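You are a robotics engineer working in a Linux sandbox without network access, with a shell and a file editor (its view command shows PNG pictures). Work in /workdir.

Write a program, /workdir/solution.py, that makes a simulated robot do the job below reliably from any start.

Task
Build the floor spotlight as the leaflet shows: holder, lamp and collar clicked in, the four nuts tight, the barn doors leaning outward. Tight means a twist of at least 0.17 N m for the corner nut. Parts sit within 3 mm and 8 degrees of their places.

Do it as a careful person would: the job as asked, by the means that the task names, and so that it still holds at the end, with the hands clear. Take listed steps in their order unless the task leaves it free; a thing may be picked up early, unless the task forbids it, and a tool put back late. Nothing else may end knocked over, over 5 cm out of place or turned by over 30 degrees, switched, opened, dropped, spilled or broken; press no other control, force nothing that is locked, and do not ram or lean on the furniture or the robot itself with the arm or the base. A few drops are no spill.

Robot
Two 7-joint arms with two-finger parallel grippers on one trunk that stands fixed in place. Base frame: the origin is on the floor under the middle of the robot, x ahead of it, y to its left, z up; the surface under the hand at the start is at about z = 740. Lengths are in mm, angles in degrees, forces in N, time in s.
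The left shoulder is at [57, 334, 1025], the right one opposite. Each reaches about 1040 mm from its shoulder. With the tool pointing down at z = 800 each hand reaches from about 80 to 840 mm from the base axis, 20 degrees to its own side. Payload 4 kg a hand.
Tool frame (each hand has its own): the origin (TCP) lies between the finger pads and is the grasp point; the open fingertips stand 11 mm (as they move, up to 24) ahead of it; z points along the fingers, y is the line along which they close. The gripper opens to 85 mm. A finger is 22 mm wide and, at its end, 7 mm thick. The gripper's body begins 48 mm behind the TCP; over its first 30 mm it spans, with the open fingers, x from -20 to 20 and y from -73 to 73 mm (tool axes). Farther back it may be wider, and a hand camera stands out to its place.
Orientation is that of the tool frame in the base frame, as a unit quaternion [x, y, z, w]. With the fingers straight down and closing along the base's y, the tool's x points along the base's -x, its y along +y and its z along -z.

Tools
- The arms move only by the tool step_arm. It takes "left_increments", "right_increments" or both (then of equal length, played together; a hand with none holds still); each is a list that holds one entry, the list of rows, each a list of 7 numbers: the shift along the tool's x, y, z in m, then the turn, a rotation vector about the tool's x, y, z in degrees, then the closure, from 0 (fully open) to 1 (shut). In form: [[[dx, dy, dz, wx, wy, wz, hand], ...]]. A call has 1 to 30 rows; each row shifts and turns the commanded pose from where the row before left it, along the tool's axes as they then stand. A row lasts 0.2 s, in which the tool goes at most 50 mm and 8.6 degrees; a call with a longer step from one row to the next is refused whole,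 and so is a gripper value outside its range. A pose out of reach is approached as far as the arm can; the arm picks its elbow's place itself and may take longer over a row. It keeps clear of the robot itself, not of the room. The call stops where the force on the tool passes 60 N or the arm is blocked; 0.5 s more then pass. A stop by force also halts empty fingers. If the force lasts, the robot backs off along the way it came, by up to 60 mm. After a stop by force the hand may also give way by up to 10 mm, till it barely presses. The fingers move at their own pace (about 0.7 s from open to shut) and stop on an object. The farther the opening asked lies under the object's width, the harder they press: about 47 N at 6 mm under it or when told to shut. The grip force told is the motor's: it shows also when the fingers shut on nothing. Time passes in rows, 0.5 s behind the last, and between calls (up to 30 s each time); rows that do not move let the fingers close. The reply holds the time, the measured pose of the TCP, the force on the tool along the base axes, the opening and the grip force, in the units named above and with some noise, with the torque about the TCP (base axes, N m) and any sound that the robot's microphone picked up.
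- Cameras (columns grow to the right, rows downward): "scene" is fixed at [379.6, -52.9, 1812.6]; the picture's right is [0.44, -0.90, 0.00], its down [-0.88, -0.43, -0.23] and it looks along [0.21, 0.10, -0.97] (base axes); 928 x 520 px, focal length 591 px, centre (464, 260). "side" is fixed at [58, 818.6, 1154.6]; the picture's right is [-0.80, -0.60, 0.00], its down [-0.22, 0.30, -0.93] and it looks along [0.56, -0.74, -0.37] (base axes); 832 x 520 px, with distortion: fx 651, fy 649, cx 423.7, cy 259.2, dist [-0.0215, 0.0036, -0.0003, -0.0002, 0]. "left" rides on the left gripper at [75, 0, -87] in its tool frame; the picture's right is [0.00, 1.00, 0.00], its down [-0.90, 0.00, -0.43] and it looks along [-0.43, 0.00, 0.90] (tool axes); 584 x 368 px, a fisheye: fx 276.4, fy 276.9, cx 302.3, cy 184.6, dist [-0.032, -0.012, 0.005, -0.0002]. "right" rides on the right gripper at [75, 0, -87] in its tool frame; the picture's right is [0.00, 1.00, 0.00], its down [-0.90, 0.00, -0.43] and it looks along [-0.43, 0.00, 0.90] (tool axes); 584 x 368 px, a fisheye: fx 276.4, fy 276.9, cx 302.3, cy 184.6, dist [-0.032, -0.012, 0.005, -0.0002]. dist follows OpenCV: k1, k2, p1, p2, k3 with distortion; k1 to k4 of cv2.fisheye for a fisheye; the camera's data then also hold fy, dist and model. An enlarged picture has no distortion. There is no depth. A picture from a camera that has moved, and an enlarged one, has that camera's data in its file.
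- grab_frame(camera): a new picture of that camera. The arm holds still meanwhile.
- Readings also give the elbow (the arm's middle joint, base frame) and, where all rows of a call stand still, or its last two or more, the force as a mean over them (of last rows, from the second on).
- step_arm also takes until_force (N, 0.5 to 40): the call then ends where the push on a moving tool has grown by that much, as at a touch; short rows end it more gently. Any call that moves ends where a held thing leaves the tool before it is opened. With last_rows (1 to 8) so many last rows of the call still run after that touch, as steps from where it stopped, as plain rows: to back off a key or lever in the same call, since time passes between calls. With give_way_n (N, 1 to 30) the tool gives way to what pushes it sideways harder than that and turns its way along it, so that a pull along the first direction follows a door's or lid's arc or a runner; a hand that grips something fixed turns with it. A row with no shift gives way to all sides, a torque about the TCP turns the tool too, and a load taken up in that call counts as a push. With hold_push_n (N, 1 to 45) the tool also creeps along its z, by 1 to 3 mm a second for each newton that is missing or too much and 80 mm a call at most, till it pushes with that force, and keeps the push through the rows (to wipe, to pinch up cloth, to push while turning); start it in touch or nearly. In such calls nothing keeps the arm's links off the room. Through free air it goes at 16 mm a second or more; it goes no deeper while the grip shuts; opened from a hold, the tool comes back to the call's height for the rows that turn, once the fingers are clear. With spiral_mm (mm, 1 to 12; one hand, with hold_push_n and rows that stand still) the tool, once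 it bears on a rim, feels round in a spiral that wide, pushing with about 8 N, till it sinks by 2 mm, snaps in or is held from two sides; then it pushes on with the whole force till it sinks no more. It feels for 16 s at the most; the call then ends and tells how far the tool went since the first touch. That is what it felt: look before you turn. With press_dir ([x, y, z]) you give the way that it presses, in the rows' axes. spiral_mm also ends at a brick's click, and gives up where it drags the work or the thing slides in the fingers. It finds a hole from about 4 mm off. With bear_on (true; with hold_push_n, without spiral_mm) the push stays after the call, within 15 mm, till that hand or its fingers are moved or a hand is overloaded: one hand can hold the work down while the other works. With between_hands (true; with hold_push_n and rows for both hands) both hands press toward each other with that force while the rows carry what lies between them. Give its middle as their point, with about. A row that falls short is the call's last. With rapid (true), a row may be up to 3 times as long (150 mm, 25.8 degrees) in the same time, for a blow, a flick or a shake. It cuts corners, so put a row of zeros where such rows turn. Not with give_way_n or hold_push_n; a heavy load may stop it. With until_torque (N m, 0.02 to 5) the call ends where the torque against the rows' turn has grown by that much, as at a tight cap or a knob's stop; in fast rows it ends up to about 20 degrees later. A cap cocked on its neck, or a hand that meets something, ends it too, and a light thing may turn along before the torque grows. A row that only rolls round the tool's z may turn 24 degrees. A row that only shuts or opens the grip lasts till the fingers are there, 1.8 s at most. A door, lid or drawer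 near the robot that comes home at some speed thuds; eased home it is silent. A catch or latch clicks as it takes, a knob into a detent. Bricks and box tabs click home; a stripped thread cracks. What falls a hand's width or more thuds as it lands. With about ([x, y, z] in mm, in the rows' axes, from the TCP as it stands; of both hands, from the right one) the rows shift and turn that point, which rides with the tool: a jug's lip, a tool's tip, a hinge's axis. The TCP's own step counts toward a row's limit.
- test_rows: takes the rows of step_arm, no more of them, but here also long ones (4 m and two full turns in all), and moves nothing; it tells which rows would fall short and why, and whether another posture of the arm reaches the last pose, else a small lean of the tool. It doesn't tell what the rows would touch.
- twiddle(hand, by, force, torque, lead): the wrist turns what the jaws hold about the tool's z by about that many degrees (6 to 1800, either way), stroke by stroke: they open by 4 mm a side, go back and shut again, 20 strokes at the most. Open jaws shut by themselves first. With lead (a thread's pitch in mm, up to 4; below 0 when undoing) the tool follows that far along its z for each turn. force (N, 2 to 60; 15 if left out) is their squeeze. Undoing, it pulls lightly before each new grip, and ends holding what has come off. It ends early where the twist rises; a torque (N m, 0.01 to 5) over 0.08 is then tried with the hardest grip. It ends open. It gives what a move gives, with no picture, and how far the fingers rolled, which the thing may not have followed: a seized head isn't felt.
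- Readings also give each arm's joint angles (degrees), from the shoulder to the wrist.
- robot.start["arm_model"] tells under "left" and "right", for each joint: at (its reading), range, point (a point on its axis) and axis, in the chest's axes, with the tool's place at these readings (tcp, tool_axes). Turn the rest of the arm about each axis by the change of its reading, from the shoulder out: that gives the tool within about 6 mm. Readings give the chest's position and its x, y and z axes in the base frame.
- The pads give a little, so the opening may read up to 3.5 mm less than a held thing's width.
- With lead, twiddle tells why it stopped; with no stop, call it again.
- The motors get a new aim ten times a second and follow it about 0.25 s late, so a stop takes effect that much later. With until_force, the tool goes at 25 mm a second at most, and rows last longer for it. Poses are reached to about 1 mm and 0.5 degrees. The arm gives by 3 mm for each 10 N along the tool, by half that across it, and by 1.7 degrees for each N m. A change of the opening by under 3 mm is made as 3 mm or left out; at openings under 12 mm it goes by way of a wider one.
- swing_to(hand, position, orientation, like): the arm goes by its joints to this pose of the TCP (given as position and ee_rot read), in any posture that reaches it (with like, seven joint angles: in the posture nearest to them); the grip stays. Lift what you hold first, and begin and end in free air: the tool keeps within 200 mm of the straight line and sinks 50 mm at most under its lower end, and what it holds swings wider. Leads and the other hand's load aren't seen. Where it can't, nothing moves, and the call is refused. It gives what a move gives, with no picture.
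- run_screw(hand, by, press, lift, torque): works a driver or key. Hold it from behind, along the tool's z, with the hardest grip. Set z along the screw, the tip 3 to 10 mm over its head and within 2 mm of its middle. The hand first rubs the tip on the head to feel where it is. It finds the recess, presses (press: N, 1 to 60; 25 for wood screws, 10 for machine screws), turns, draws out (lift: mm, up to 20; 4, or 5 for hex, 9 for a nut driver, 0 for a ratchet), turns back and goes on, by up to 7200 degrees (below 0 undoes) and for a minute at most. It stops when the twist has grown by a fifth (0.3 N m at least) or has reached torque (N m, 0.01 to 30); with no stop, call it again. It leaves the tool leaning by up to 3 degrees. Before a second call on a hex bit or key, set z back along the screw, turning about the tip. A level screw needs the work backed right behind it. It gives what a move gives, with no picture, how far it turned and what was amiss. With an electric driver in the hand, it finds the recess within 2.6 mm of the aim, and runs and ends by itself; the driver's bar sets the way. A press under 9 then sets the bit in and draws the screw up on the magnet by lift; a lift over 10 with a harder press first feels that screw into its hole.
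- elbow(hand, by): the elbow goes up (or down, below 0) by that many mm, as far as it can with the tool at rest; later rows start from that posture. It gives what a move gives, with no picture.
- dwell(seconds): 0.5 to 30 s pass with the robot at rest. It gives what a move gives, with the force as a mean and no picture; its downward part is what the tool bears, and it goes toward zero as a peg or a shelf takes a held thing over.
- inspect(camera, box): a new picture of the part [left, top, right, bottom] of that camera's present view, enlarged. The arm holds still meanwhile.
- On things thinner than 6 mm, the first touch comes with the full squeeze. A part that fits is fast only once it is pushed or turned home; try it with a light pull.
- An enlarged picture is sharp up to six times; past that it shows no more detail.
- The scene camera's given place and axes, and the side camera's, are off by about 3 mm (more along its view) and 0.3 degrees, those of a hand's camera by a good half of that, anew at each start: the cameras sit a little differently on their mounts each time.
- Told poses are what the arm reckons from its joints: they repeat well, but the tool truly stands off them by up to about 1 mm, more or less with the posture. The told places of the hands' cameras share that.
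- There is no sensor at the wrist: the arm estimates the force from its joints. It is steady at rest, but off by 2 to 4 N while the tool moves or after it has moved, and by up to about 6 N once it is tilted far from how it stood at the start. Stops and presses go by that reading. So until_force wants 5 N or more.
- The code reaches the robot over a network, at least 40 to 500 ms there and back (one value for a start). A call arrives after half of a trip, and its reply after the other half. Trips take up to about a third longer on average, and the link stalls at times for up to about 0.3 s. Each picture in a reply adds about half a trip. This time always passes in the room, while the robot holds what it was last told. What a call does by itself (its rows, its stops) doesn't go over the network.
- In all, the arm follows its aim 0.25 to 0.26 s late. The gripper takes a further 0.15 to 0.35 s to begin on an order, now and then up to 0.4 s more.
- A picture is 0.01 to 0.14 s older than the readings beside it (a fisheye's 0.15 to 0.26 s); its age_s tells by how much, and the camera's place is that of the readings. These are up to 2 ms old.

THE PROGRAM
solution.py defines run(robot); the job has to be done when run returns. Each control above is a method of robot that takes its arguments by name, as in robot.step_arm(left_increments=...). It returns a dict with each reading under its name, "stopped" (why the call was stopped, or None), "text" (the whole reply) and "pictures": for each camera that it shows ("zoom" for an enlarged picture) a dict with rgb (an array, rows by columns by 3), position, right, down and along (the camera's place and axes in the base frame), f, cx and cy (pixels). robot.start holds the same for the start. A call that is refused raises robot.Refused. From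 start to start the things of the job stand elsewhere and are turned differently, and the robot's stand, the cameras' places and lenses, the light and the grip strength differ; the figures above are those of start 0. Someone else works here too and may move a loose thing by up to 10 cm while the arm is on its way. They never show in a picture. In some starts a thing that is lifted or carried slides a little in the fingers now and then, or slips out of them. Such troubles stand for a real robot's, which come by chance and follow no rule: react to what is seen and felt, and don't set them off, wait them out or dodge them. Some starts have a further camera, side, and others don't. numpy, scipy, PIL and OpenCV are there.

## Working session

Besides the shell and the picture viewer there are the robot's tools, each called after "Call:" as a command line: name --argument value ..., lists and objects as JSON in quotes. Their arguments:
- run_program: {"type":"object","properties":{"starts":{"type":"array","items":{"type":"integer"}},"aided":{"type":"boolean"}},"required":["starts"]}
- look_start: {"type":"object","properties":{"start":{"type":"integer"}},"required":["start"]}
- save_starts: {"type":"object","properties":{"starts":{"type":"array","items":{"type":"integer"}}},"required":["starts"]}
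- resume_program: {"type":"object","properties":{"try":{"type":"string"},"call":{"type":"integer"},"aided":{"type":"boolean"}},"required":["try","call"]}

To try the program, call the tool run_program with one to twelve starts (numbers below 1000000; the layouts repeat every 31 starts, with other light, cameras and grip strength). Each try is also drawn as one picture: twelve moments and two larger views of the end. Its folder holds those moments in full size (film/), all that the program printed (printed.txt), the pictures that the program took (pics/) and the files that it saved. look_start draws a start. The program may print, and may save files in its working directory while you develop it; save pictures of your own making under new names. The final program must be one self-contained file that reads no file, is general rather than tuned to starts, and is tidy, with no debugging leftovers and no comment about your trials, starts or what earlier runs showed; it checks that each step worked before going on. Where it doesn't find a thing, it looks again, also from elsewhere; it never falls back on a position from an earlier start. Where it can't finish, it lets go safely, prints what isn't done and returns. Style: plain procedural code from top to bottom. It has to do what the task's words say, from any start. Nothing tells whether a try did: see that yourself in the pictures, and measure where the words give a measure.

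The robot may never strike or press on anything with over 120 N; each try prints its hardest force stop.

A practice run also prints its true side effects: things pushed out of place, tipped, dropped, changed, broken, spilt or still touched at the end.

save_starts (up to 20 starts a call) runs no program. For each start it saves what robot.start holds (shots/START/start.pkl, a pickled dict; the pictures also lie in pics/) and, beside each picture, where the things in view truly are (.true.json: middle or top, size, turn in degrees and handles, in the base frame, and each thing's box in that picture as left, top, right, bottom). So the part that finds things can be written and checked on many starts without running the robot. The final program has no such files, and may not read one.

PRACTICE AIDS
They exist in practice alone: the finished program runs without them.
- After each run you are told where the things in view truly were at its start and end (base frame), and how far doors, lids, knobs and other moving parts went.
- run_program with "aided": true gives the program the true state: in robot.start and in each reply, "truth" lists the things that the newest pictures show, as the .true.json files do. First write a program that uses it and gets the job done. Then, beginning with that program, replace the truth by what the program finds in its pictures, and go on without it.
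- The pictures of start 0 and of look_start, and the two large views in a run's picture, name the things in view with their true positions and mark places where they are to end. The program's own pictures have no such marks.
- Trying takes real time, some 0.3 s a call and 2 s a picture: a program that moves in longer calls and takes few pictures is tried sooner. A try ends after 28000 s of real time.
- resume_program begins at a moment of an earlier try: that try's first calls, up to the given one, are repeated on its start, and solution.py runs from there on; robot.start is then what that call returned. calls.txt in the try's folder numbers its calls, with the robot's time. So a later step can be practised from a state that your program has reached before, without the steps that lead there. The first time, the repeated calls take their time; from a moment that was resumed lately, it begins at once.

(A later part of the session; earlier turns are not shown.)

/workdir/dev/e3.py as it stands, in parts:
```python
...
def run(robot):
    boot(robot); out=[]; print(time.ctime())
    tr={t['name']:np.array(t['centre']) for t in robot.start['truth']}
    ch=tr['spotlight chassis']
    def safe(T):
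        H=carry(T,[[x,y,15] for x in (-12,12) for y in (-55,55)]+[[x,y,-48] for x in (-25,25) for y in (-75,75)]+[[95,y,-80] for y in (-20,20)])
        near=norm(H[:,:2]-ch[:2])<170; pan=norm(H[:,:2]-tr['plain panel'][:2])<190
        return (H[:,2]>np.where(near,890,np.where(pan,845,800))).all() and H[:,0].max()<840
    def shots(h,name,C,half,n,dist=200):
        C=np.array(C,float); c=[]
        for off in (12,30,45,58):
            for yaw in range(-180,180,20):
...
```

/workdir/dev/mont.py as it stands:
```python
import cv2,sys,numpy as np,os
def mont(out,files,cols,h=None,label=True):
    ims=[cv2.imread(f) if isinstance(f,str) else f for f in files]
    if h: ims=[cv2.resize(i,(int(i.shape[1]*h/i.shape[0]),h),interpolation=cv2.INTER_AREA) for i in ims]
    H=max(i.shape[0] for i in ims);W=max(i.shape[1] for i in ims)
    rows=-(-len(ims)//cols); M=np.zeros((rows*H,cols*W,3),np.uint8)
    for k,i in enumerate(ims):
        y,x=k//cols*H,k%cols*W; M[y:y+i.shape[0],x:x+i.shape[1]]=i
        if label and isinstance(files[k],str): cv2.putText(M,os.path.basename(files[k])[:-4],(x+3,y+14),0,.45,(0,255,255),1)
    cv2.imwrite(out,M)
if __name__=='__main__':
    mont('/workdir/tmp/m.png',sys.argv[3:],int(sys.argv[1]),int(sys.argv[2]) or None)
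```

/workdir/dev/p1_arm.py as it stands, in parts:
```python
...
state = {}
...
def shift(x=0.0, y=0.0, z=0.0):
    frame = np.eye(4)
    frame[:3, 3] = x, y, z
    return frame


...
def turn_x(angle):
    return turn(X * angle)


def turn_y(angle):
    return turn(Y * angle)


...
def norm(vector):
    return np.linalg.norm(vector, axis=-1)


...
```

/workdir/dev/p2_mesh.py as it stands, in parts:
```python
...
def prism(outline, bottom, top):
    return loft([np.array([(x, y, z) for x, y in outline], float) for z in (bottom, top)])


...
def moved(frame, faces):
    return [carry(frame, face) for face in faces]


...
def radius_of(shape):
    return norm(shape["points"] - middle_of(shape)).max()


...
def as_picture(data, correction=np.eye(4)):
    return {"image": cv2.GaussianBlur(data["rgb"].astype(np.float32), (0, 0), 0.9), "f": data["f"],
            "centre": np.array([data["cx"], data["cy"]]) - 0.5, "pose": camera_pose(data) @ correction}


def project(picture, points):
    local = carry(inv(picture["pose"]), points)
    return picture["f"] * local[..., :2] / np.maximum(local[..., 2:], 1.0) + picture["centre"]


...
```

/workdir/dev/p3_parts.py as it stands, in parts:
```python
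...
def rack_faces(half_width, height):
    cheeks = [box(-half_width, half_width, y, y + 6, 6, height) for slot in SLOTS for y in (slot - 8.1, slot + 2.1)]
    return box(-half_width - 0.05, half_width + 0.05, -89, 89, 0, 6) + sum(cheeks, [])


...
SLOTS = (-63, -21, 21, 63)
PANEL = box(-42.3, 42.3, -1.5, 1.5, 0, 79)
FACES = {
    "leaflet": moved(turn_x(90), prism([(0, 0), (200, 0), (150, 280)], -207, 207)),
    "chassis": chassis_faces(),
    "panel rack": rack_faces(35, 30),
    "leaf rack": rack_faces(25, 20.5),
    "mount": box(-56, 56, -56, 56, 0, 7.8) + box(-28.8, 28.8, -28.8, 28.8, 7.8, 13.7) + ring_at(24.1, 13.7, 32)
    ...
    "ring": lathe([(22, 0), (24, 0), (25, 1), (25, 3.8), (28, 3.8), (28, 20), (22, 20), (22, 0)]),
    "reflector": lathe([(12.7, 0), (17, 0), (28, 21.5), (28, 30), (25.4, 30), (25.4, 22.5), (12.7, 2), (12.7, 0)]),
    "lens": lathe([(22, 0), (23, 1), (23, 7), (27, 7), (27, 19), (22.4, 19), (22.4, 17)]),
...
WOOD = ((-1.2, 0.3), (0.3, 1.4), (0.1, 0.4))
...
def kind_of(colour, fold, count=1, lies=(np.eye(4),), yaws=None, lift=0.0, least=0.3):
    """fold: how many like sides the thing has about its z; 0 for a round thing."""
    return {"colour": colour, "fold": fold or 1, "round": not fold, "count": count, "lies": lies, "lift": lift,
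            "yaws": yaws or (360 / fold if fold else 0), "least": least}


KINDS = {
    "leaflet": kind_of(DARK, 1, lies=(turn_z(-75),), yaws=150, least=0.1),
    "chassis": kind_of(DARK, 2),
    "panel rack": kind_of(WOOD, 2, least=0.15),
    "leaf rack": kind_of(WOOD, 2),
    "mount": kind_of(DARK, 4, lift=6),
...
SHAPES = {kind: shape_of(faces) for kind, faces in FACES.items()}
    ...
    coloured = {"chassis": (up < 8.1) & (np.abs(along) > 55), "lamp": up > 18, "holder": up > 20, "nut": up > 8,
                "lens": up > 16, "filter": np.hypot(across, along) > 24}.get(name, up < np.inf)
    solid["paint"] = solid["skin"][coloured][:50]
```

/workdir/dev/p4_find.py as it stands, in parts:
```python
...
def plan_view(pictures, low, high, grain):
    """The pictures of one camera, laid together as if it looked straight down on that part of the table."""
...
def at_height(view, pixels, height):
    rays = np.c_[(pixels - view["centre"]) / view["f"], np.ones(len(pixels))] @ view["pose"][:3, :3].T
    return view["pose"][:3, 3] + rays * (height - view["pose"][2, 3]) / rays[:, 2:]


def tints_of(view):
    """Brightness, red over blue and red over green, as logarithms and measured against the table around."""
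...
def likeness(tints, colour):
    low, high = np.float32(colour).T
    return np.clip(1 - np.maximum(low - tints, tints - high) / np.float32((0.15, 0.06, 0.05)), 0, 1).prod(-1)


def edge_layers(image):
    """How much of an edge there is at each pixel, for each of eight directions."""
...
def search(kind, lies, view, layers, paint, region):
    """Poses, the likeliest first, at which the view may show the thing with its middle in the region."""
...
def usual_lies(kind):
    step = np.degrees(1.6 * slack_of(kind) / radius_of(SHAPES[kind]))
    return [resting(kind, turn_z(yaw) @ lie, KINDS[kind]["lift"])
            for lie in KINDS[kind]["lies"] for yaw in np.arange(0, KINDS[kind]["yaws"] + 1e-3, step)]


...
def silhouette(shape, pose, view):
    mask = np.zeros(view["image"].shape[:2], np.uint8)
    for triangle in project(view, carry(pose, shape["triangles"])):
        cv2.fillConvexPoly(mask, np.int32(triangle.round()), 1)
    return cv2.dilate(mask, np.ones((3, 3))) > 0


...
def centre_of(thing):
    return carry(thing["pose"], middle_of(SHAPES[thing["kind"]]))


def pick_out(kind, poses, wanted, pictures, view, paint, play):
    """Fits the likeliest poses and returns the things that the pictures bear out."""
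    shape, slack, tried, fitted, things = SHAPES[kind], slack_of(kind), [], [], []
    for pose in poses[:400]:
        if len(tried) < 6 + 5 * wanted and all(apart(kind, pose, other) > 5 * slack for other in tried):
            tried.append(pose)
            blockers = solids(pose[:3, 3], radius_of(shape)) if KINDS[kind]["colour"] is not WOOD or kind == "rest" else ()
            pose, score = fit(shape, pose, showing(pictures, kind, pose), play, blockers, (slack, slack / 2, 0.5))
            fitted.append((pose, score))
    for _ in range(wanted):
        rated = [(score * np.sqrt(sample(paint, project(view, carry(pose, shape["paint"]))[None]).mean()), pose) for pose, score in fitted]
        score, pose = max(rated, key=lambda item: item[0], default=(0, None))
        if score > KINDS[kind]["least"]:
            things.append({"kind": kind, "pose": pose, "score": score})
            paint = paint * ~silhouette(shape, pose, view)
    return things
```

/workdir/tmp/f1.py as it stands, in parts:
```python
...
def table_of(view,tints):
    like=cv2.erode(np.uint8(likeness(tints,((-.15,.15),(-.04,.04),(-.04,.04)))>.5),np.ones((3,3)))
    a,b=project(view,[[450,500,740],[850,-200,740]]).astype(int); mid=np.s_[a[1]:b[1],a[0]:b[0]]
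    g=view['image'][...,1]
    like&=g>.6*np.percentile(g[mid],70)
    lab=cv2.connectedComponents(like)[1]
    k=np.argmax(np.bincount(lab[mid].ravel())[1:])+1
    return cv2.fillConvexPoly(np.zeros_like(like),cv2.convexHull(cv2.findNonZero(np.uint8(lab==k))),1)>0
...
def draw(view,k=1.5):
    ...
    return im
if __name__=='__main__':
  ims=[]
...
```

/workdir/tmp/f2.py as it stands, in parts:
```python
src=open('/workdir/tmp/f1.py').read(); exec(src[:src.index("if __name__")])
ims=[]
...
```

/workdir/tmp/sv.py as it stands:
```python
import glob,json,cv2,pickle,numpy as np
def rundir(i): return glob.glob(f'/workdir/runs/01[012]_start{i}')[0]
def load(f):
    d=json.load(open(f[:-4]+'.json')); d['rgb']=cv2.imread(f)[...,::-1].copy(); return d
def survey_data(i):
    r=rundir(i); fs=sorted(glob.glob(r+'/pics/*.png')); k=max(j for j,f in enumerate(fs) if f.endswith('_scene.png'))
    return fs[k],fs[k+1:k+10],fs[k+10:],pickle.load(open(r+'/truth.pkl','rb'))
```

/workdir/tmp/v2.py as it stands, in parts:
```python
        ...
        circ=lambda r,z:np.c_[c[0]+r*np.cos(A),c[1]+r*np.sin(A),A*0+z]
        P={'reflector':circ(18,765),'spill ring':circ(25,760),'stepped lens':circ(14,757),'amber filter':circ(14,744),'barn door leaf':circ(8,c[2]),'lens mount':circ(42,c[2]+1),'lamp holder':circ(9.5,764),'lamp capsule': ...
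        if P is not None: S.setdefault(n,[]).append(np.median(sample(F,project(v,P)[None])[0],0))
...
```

View /workdir/tmp/m.png

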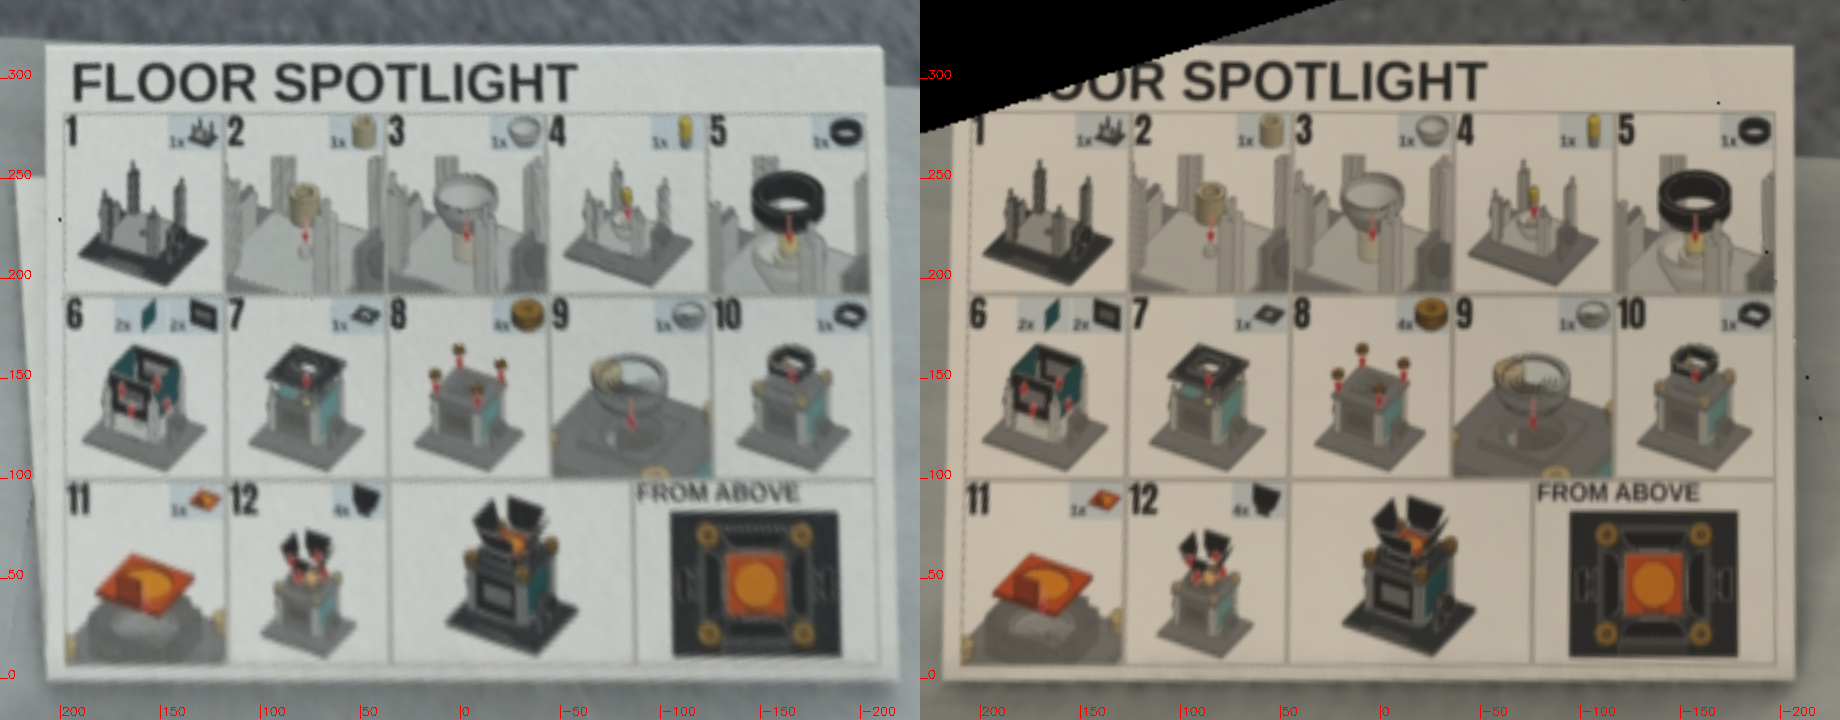

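```bash
cd /workdir && python3 - <<'E'
s=open('dev/p3_parts.py').read()
s=s.replace('''    "leaflet": moved(turn_x(90), prism([(0, 0), (200, 0), (150, 280)], -207, 207)),''','''    "leaflet": moved(turn_y(28.2), box(0, 4, -208, 208, 0, 316) + box(-0.5, 0, -190, -106, 11, 83)),''')
s=s.replace('''    "panel rack": rack_faces(35, 30),
''','''    "stocked rack": rack_faces(35, 30) + sum((moved(shift(0, slot, 6), PANEL) for slot in SLOTS), []),
    "panel rack": rack_faces(35, 30),
''')
s=s.replace('''    "panel rack": kind_of(WOOD, 2, least=0.15),
''','''    "stocked rack": kind_of(WOOD, 2, least=0.15),
    "panel rack": kind_of(WOOD, 2, 0),
''')
s=s.replace('''"lens": up > 16,''','''"leaflet": (np.abs(along + 148) < 40) & (np.abs(up - 42) < 30), "stocked rack": np.abs(along) > 72,
                "lens": up > 16,''')
open('dev/p3_parts.py','w').write(s)
E
cat > tmp/f3.py <<'E'
src=open('/workdir/tmp/f1.py').read(); exec(src[:src.index("if __name__")])
NAMES={'spotlight chassis':'chassis','reflector':'reflector','spill ring':'ring','lens mount':'mount','stepped lens':'lens','amber filter':'filter','barn door leaf':'leaf','lamp holder':'holder','lamp capsule':'lamp'}
def find_all(pics,kinds):
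    view=plan_view(pics,(-50,-750),(1250,1150),1.5); tints=tints_of(view); layers=edge_layers(view['image']); free=table_of(view,tints); log={}
    for kind in kinds:
        t0=time.time(); K=KINDS[kind]; sh=SHAPES[kind]
        if not K['count']: continue
        paint=likeness(tints,K['colour'])*free
        size=int(1.3*radius_of(sh)/1.5)
        region=(cv2.blur(paint,(size,size))>.15)&(cv2.blur(np.float32(free),(size,size))>.3)
        poses=search(kind,usual_lies(kind),view,layers,paint,region); t1=time.time()
        least=K['least']; K['least']=-1
        new=pick_out(kind,poses,K['count']+1,pics,view,paint,(5,5,5 if kind in('mount',) else .5,.5,.5,5)); K['least']=least
        log[kind]=[(t['score'],t['pose']) for t in new]
        new=[t for t in new[:K['count']] if t['score']>least]
        for t in new:
            m=silhouette(sh,t['pose'],view)
            free&=~(m&(paint>.3) if K['colour'] is WOOD and kind!='stocked rack' else m)
        state['things']+=new
    return view,log
if __name__=='__main__':
  for i in map(int,sys.argv[1:]):
    s,t,_,tr=survey_data(i); pics=[as_picture(load(f)) for f in t]; state['things']=[]
    view,log=find_all(pics,list(KINDS)[:-2]); cv2.imwrite(f'/workdir/tmp/s{i}.png',draw(view,1.3)); pickle.dump((log,state['things']),open(f'/workdir/tmp/s{i}.pkl','wb'))
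E
sed -i 's/        if score > KINDS\[kind\]\["least"\]:/        if pose is not None and score > KINDS[kind]["least"]:/' dev/p4_find.py
export OMP_NUM_THREADS=1 OPENBLAS_NUM_THREADS=1; time (python3 tmp/f3.py $(seq 0 15) & python3 tmp/f3.py $(seq 16 30); wait)
cat > tmp/f4.py <<'E'
src=open('/workdir/tmp/f3.py').read(); exec(src[:src.rindex("if __name__")])
L={i:pickle.load(open(f'/workdir/tmp/s{i}.pkl','rb')) for i in range(31)}
for k in L[0][0]:
    n=KINDS[k]['count']; sc=np.array([([x[0] for x in L[i][0][k]]+[0]*5)[:n+1] for i in L])
    print(k,'low:',[(int(i),round(float(sc[i,n-1]),2)) for i in np.argsort(sc[:,n-1])[:5]],'false:',[(int(i),round(float(sc[i,n]),2)) for i in np.argsort(-sc[:,n])[:4]])
for i in L:
    tr=survey_data(i)[3]; out=[]
    for x in tr:
        if x['name'] in NAMES:
            c=[t for t in L[i][1] if t['kind']==NAMES[x['name']]]
            t=min(c,key=lambda t:norm(centre_of(t)-x['centre']),default=None); d=norm((centre_of(t)-x['centre'])[:2]) if t else 999
            if d>12 or (x['name']=='barn door leaf' and (x['tilt'] not in(114,73) or t['score']<.72)): out.append((NAMES[x['name']],x['tilt'],int(d),round(float(t['score']),2) if t else 0))
    if out: print(i,out)
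E
python3 tmp/f4.py
```

```text
leaflet low: [(11, 0.2), (10, 0.23), (26, 0.28), (2, 0.3), (7, 0.31)] false: [(3, 0.36), (21, 0.34), (29, 0.34), (9, 0.33)]
chassis low: [(10, 0.12), (15, 0.37), (2, 0.37), (6, 0.38), (12, 0.38)] false: [(7, 0.2), (6, 0.2), (5, 0.15), (8, 0.14)]
stocked rack low: [(11, 0.14), (12, 0.16), (25, 0.19), (26, 0.19), (10, 0.32)] false: [(27, 0.19), (7, 0.18), (8, 0.18), (14, 0.17)]
leaf rack low: [(25, 0.28), (16, 0.34), (2, 0.36), (9, 0.37), (12, 0.37)] false: [(8, 0.07), (29, 0.04), (5, 0.04), (3, 0.03)]
mount low: [(10, 0.19), (6, 0.24), (7, 0.24), (11, 0.36), (26, 0.53)] false: [(4, 0.27), (7, 0.23), (26, 0.23), (16, 0.22)]
collar low: [(28, 0.7), (16, 0.7), (8, 0.71), (5, 0.73), (27, 0.74)] false: [(24, 0.28), (7, 0.27), (6, 0.25), (2, 0.24)]
filter low: [(5, 0.68), (8, 0.69), (20, 0.69), (21, 0.7), (6, 0.7)] false: [(10, 0.04), (0, 0.0), (2, 0.0), (1, 0.0)]
lens low: [(6, 0.13), (23, 0.58), (2, 0.59), (17, 0.64), (18, 0.64)] false: [(27, 0.16), (13, 0.15), (29, 0.15), (19, 0.14)]
ring low: [(16, 0.23), (1, 0.67), (2, 0.72), (24, 0.8), (23, 0.8)] false: [(15, 0.5), (3, 0.49), (6, 0.49), (29, 0.48)]
reflector low: [(1, 0.47), (11, 0.49), (14, 0.5), (22, 0.55), (2, 0.55)] false: [(7, 0.3), (9, 0.29), (6, 0.29), (26, 0.26)]
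leaf low: [(17, 0.3), (9, 0.36), (16, 0.41), (27, 0.45), (5, 0.46)] false: [(29, 0.53), (24, 0.48), (22, 0.47), (23, 0.47)]
block low: [(29, 0.0), (20, 0.54), (2, 0.59), (21, 0.6), (1, 0.63)] false: [(25, 0.41), (30, 0.3), (4, 0.29), (13, 0.27)]
rest low: [(0, 0.0), (1, 0.0), (2, 0.0), (7, 0.0), (6, 0.0)] false: [(25, 0.19), (11, 0.11), (13, 0.07), (12, 0.05)]
lamp low: [(7, 0.23), (8, 0.29), (3, 0.38), (29, 0.5), (9, 0.53)] false: [(9, 0.31), (5, 0.3), (12, 0.29), (14, 0.29)]
nut low: [(10, 0.2), (28, 0.31), (11, 0.37), (27, 0.39), (21, 0.44)] false: [(25, 0.44), (3, 0.44), (12, 0.37), (9, 0.36)]
holder low: [(25, 0.1), (26, 0.23), (28, 0.3), (7, 0.35), (6, 0.41)] false: [(2, 0.37), (7, 0.34), (6, 0.34), (27, 0.33)]
2 [('leaf', 109, 3, 0.56)]
4 [('reflector', 0, 12, 0.67), ('ring', 0, 12, 0.87), ('leaf', 114, 13, 0.84), ('leaf', 114, 12, 0.76), ('leaf', 114, 12, 0.81), ('holder', 0, 12, 0.8)]
5 [('leaf', 67, 111, 0.75), ('leaf', 106, 4, 0.63)]
6 [('mount', 0, 999, 0), ('lens', 0, 999, 0), ('leaf', 68, 7, 0.52), ('holder', 0, 406, 0.41)]
7 [('mount', 0, 999, 0), ('leaf', 102, 2, 0.67), ('holder', 0, 418, 0.35), ('lamp', 90, 999, 0)]
8 [('leaf', 114, 2, 0.67), ('lamp', 90, 999, 0)]
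9 [('leaf', 44, 66, 0.82), ('leaf', 114, 10, 0.58), ('leaf', 67, 7, 0.82)]
10 [('chassis', 0, 999, 0), ('mount', 5, 999, 0), ('leaf', 116, 1, 0.78)]
11 [('leaf', 114, 1, 0.72)]
12 [('leaf', 106, 5, 0.54), ('leaf', 67, 1, 0.47)]
14 [('leaf', 118, 2, 0.51)]
16 [('ring', 0, 999, 0), ('leaf', 114, 226, 0.41)]
17 [('leaf', 111, 5, 0.6), ('leaf', 2, 139, 0.6)]
19 [('leaf', 111, 7, 0.81)]
20 [('leaf', 104, 4, 0.66), ('leaf', 79, 6, 0.69)]
21 [('leaf', 106, 4, 0.49)]
22 [('leaf', 67, 2, 0.63)]
23 [('leaf', 51, 11, 0.61)]
25 [('leaf', 106, 1, 0.57), ('holder', 0, 999, 0)]
26 [('leaf', 114, 7, 0.65), ('leaf', 101, 6, 0.54), ('holder', 0, 999, 0)]
27 [('leaf', 96, 4, 0.45)]
28 [('holder', 0, 413, 0.3)]
29 [('leaf', 114, 7, 0.68), ('leaf', 67, 7, 0.72)]
real	3m40.060s
user	6m22.470s
sys	0m11.567s
```

```bash
cd /workdir && python3 dev/mont.py 3 470 tmp/s6.png tmp/s7.png tmp/s10.png tmp/s11.png tmp/s25.png tmp/s26.png tmp/s28.png tmp/s8.png tmp/s16.png
```

```text
(no output)
```

View /workdir/tmp/m.png

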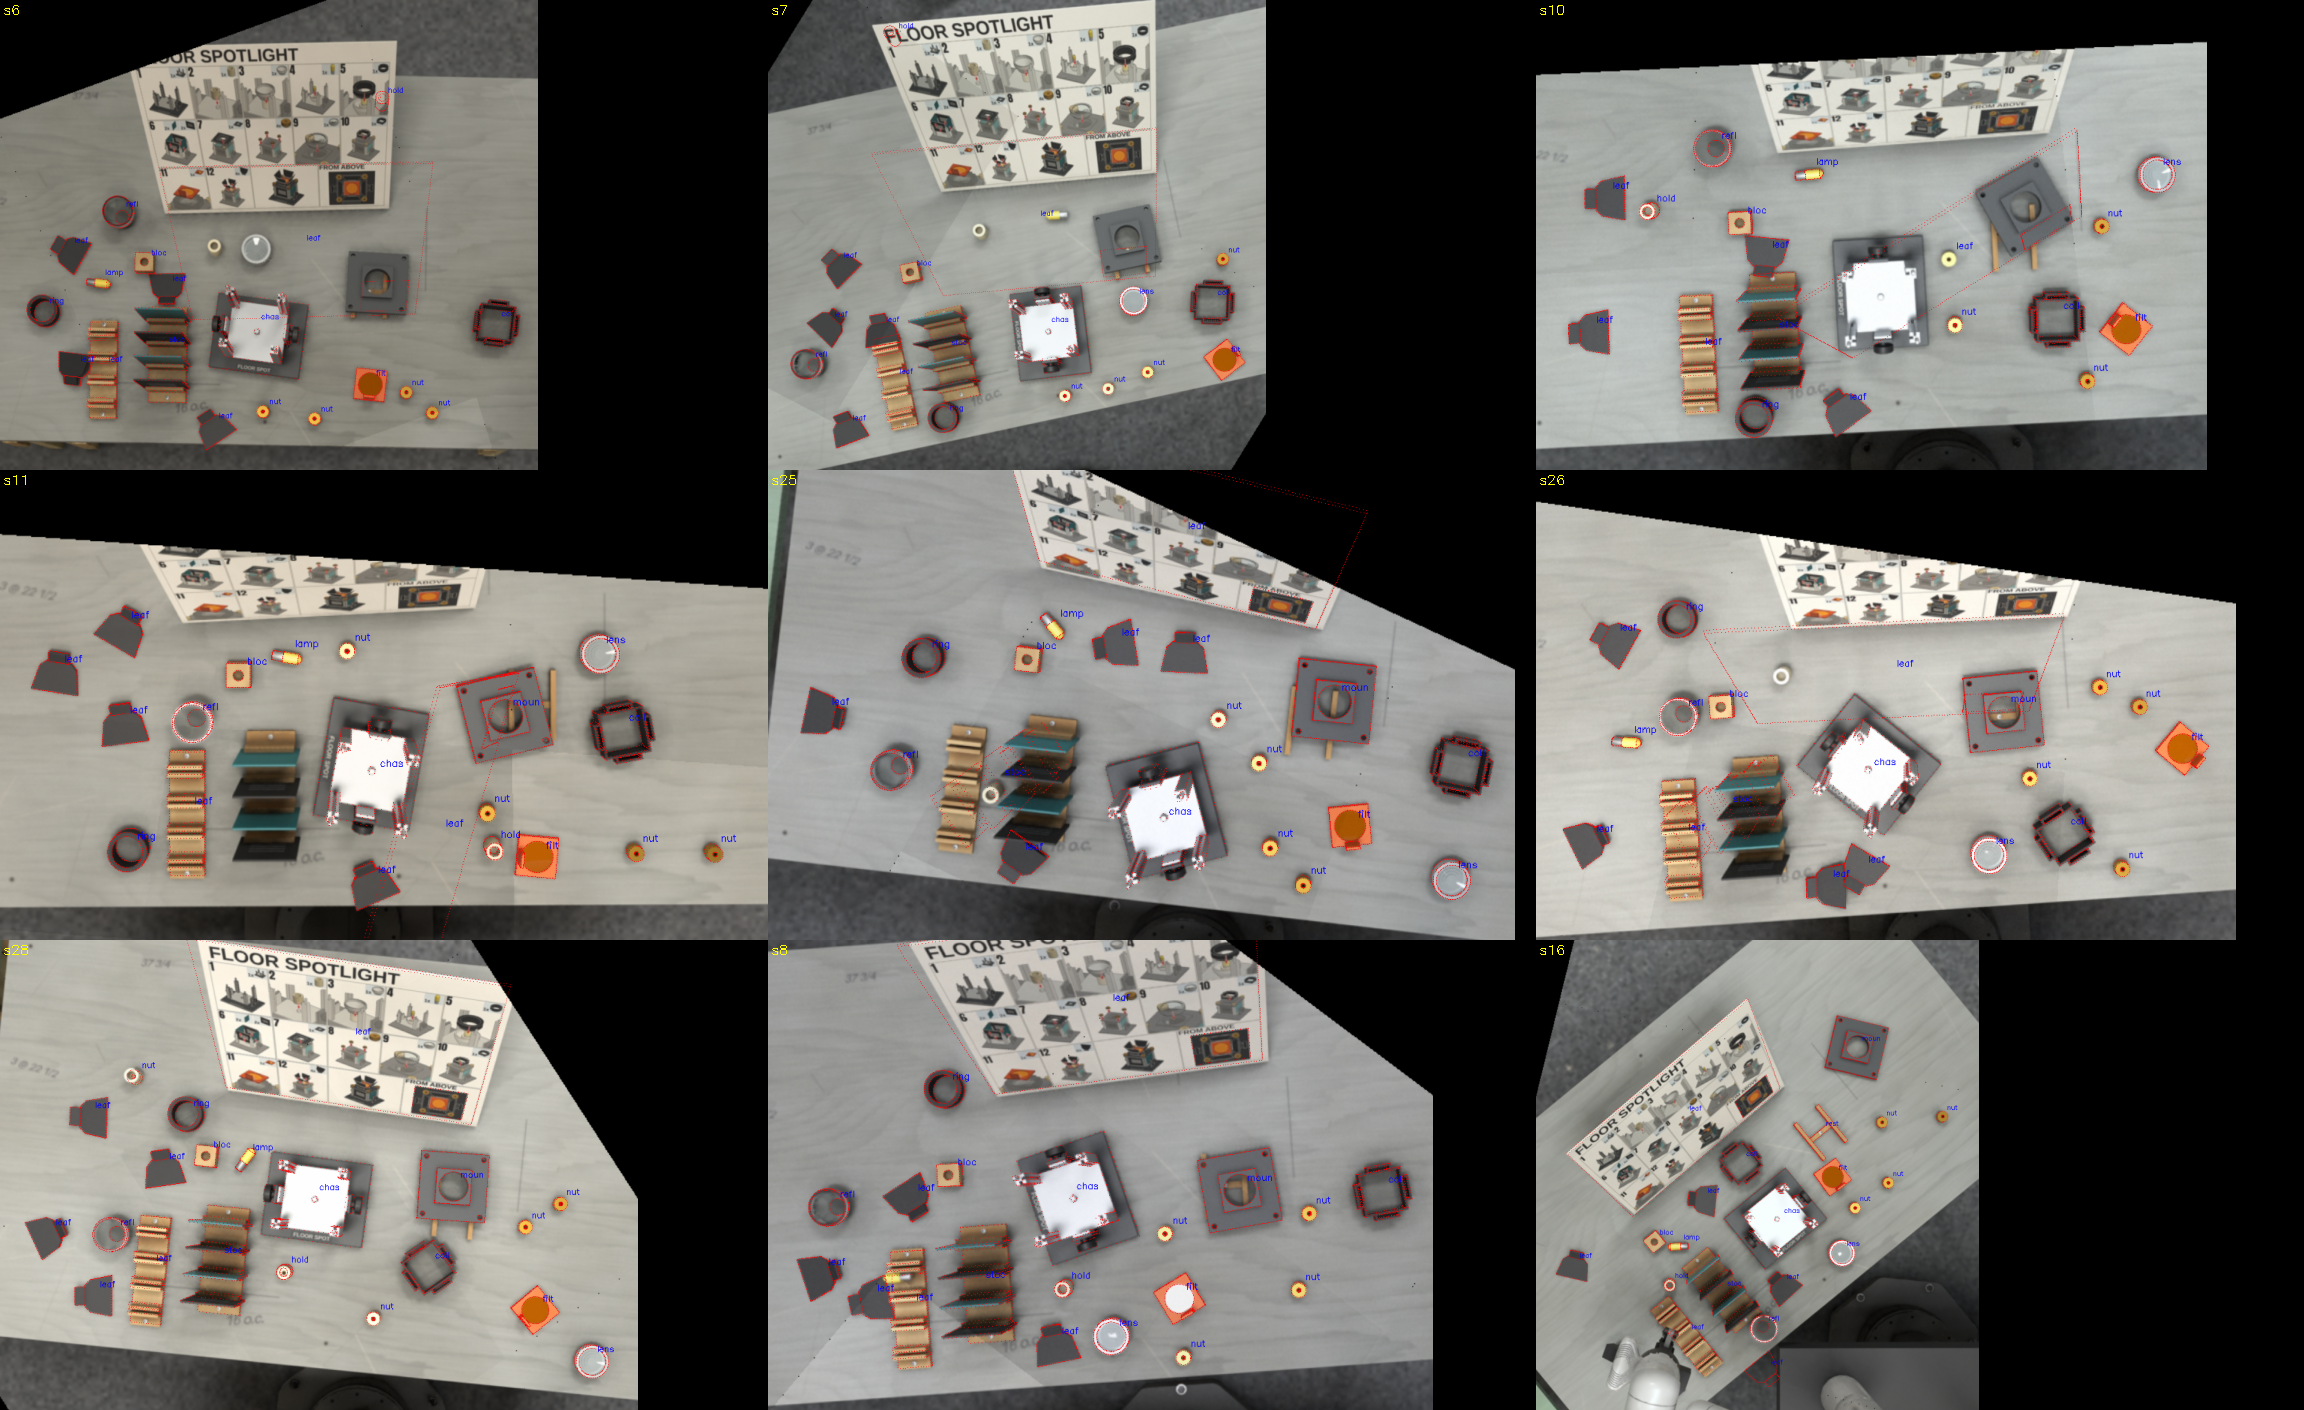

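```bash
cd /workdir && cat > tmp/f5.py <<'E'
src=open('/workdir/tmp/f3.py').read(); exec(src[:src.rindex("if __name__")])
ims=[]
for i in (2,7,11,28,27,21,25,3,12,23,1,14):
    s,t,_,tr=survey_data(i); pics=[as_picture(load(f)) for f in t]; log,_=pickle.load(open(f'/workdir/tmp/s{i}.pkl','rb'))
    for k,n in (('nut',5),('holder',2)):
        for j in range(n):
            sc,p=(log[k]+log[k]*4)[j]; c=at_height(pics[0],project(pics[0],p[:3,3]+Z*12)[None],740)[0]
            v=plan_view(pics,c[:2]-24,c[:2]+24,.4); im=v['image'].astype(np.uint8)[...,::-1].copy()[:119,:119]; cv2.putText(im,'%d%s%.2f'%(i,k[0],sc),(0,10),0,.4,(0,0,255)); ims.append(im)
mont('/workdir/tmp/m.png',ims,14)
E
python3 tmp/f5.py
```

```text
(no output)
```

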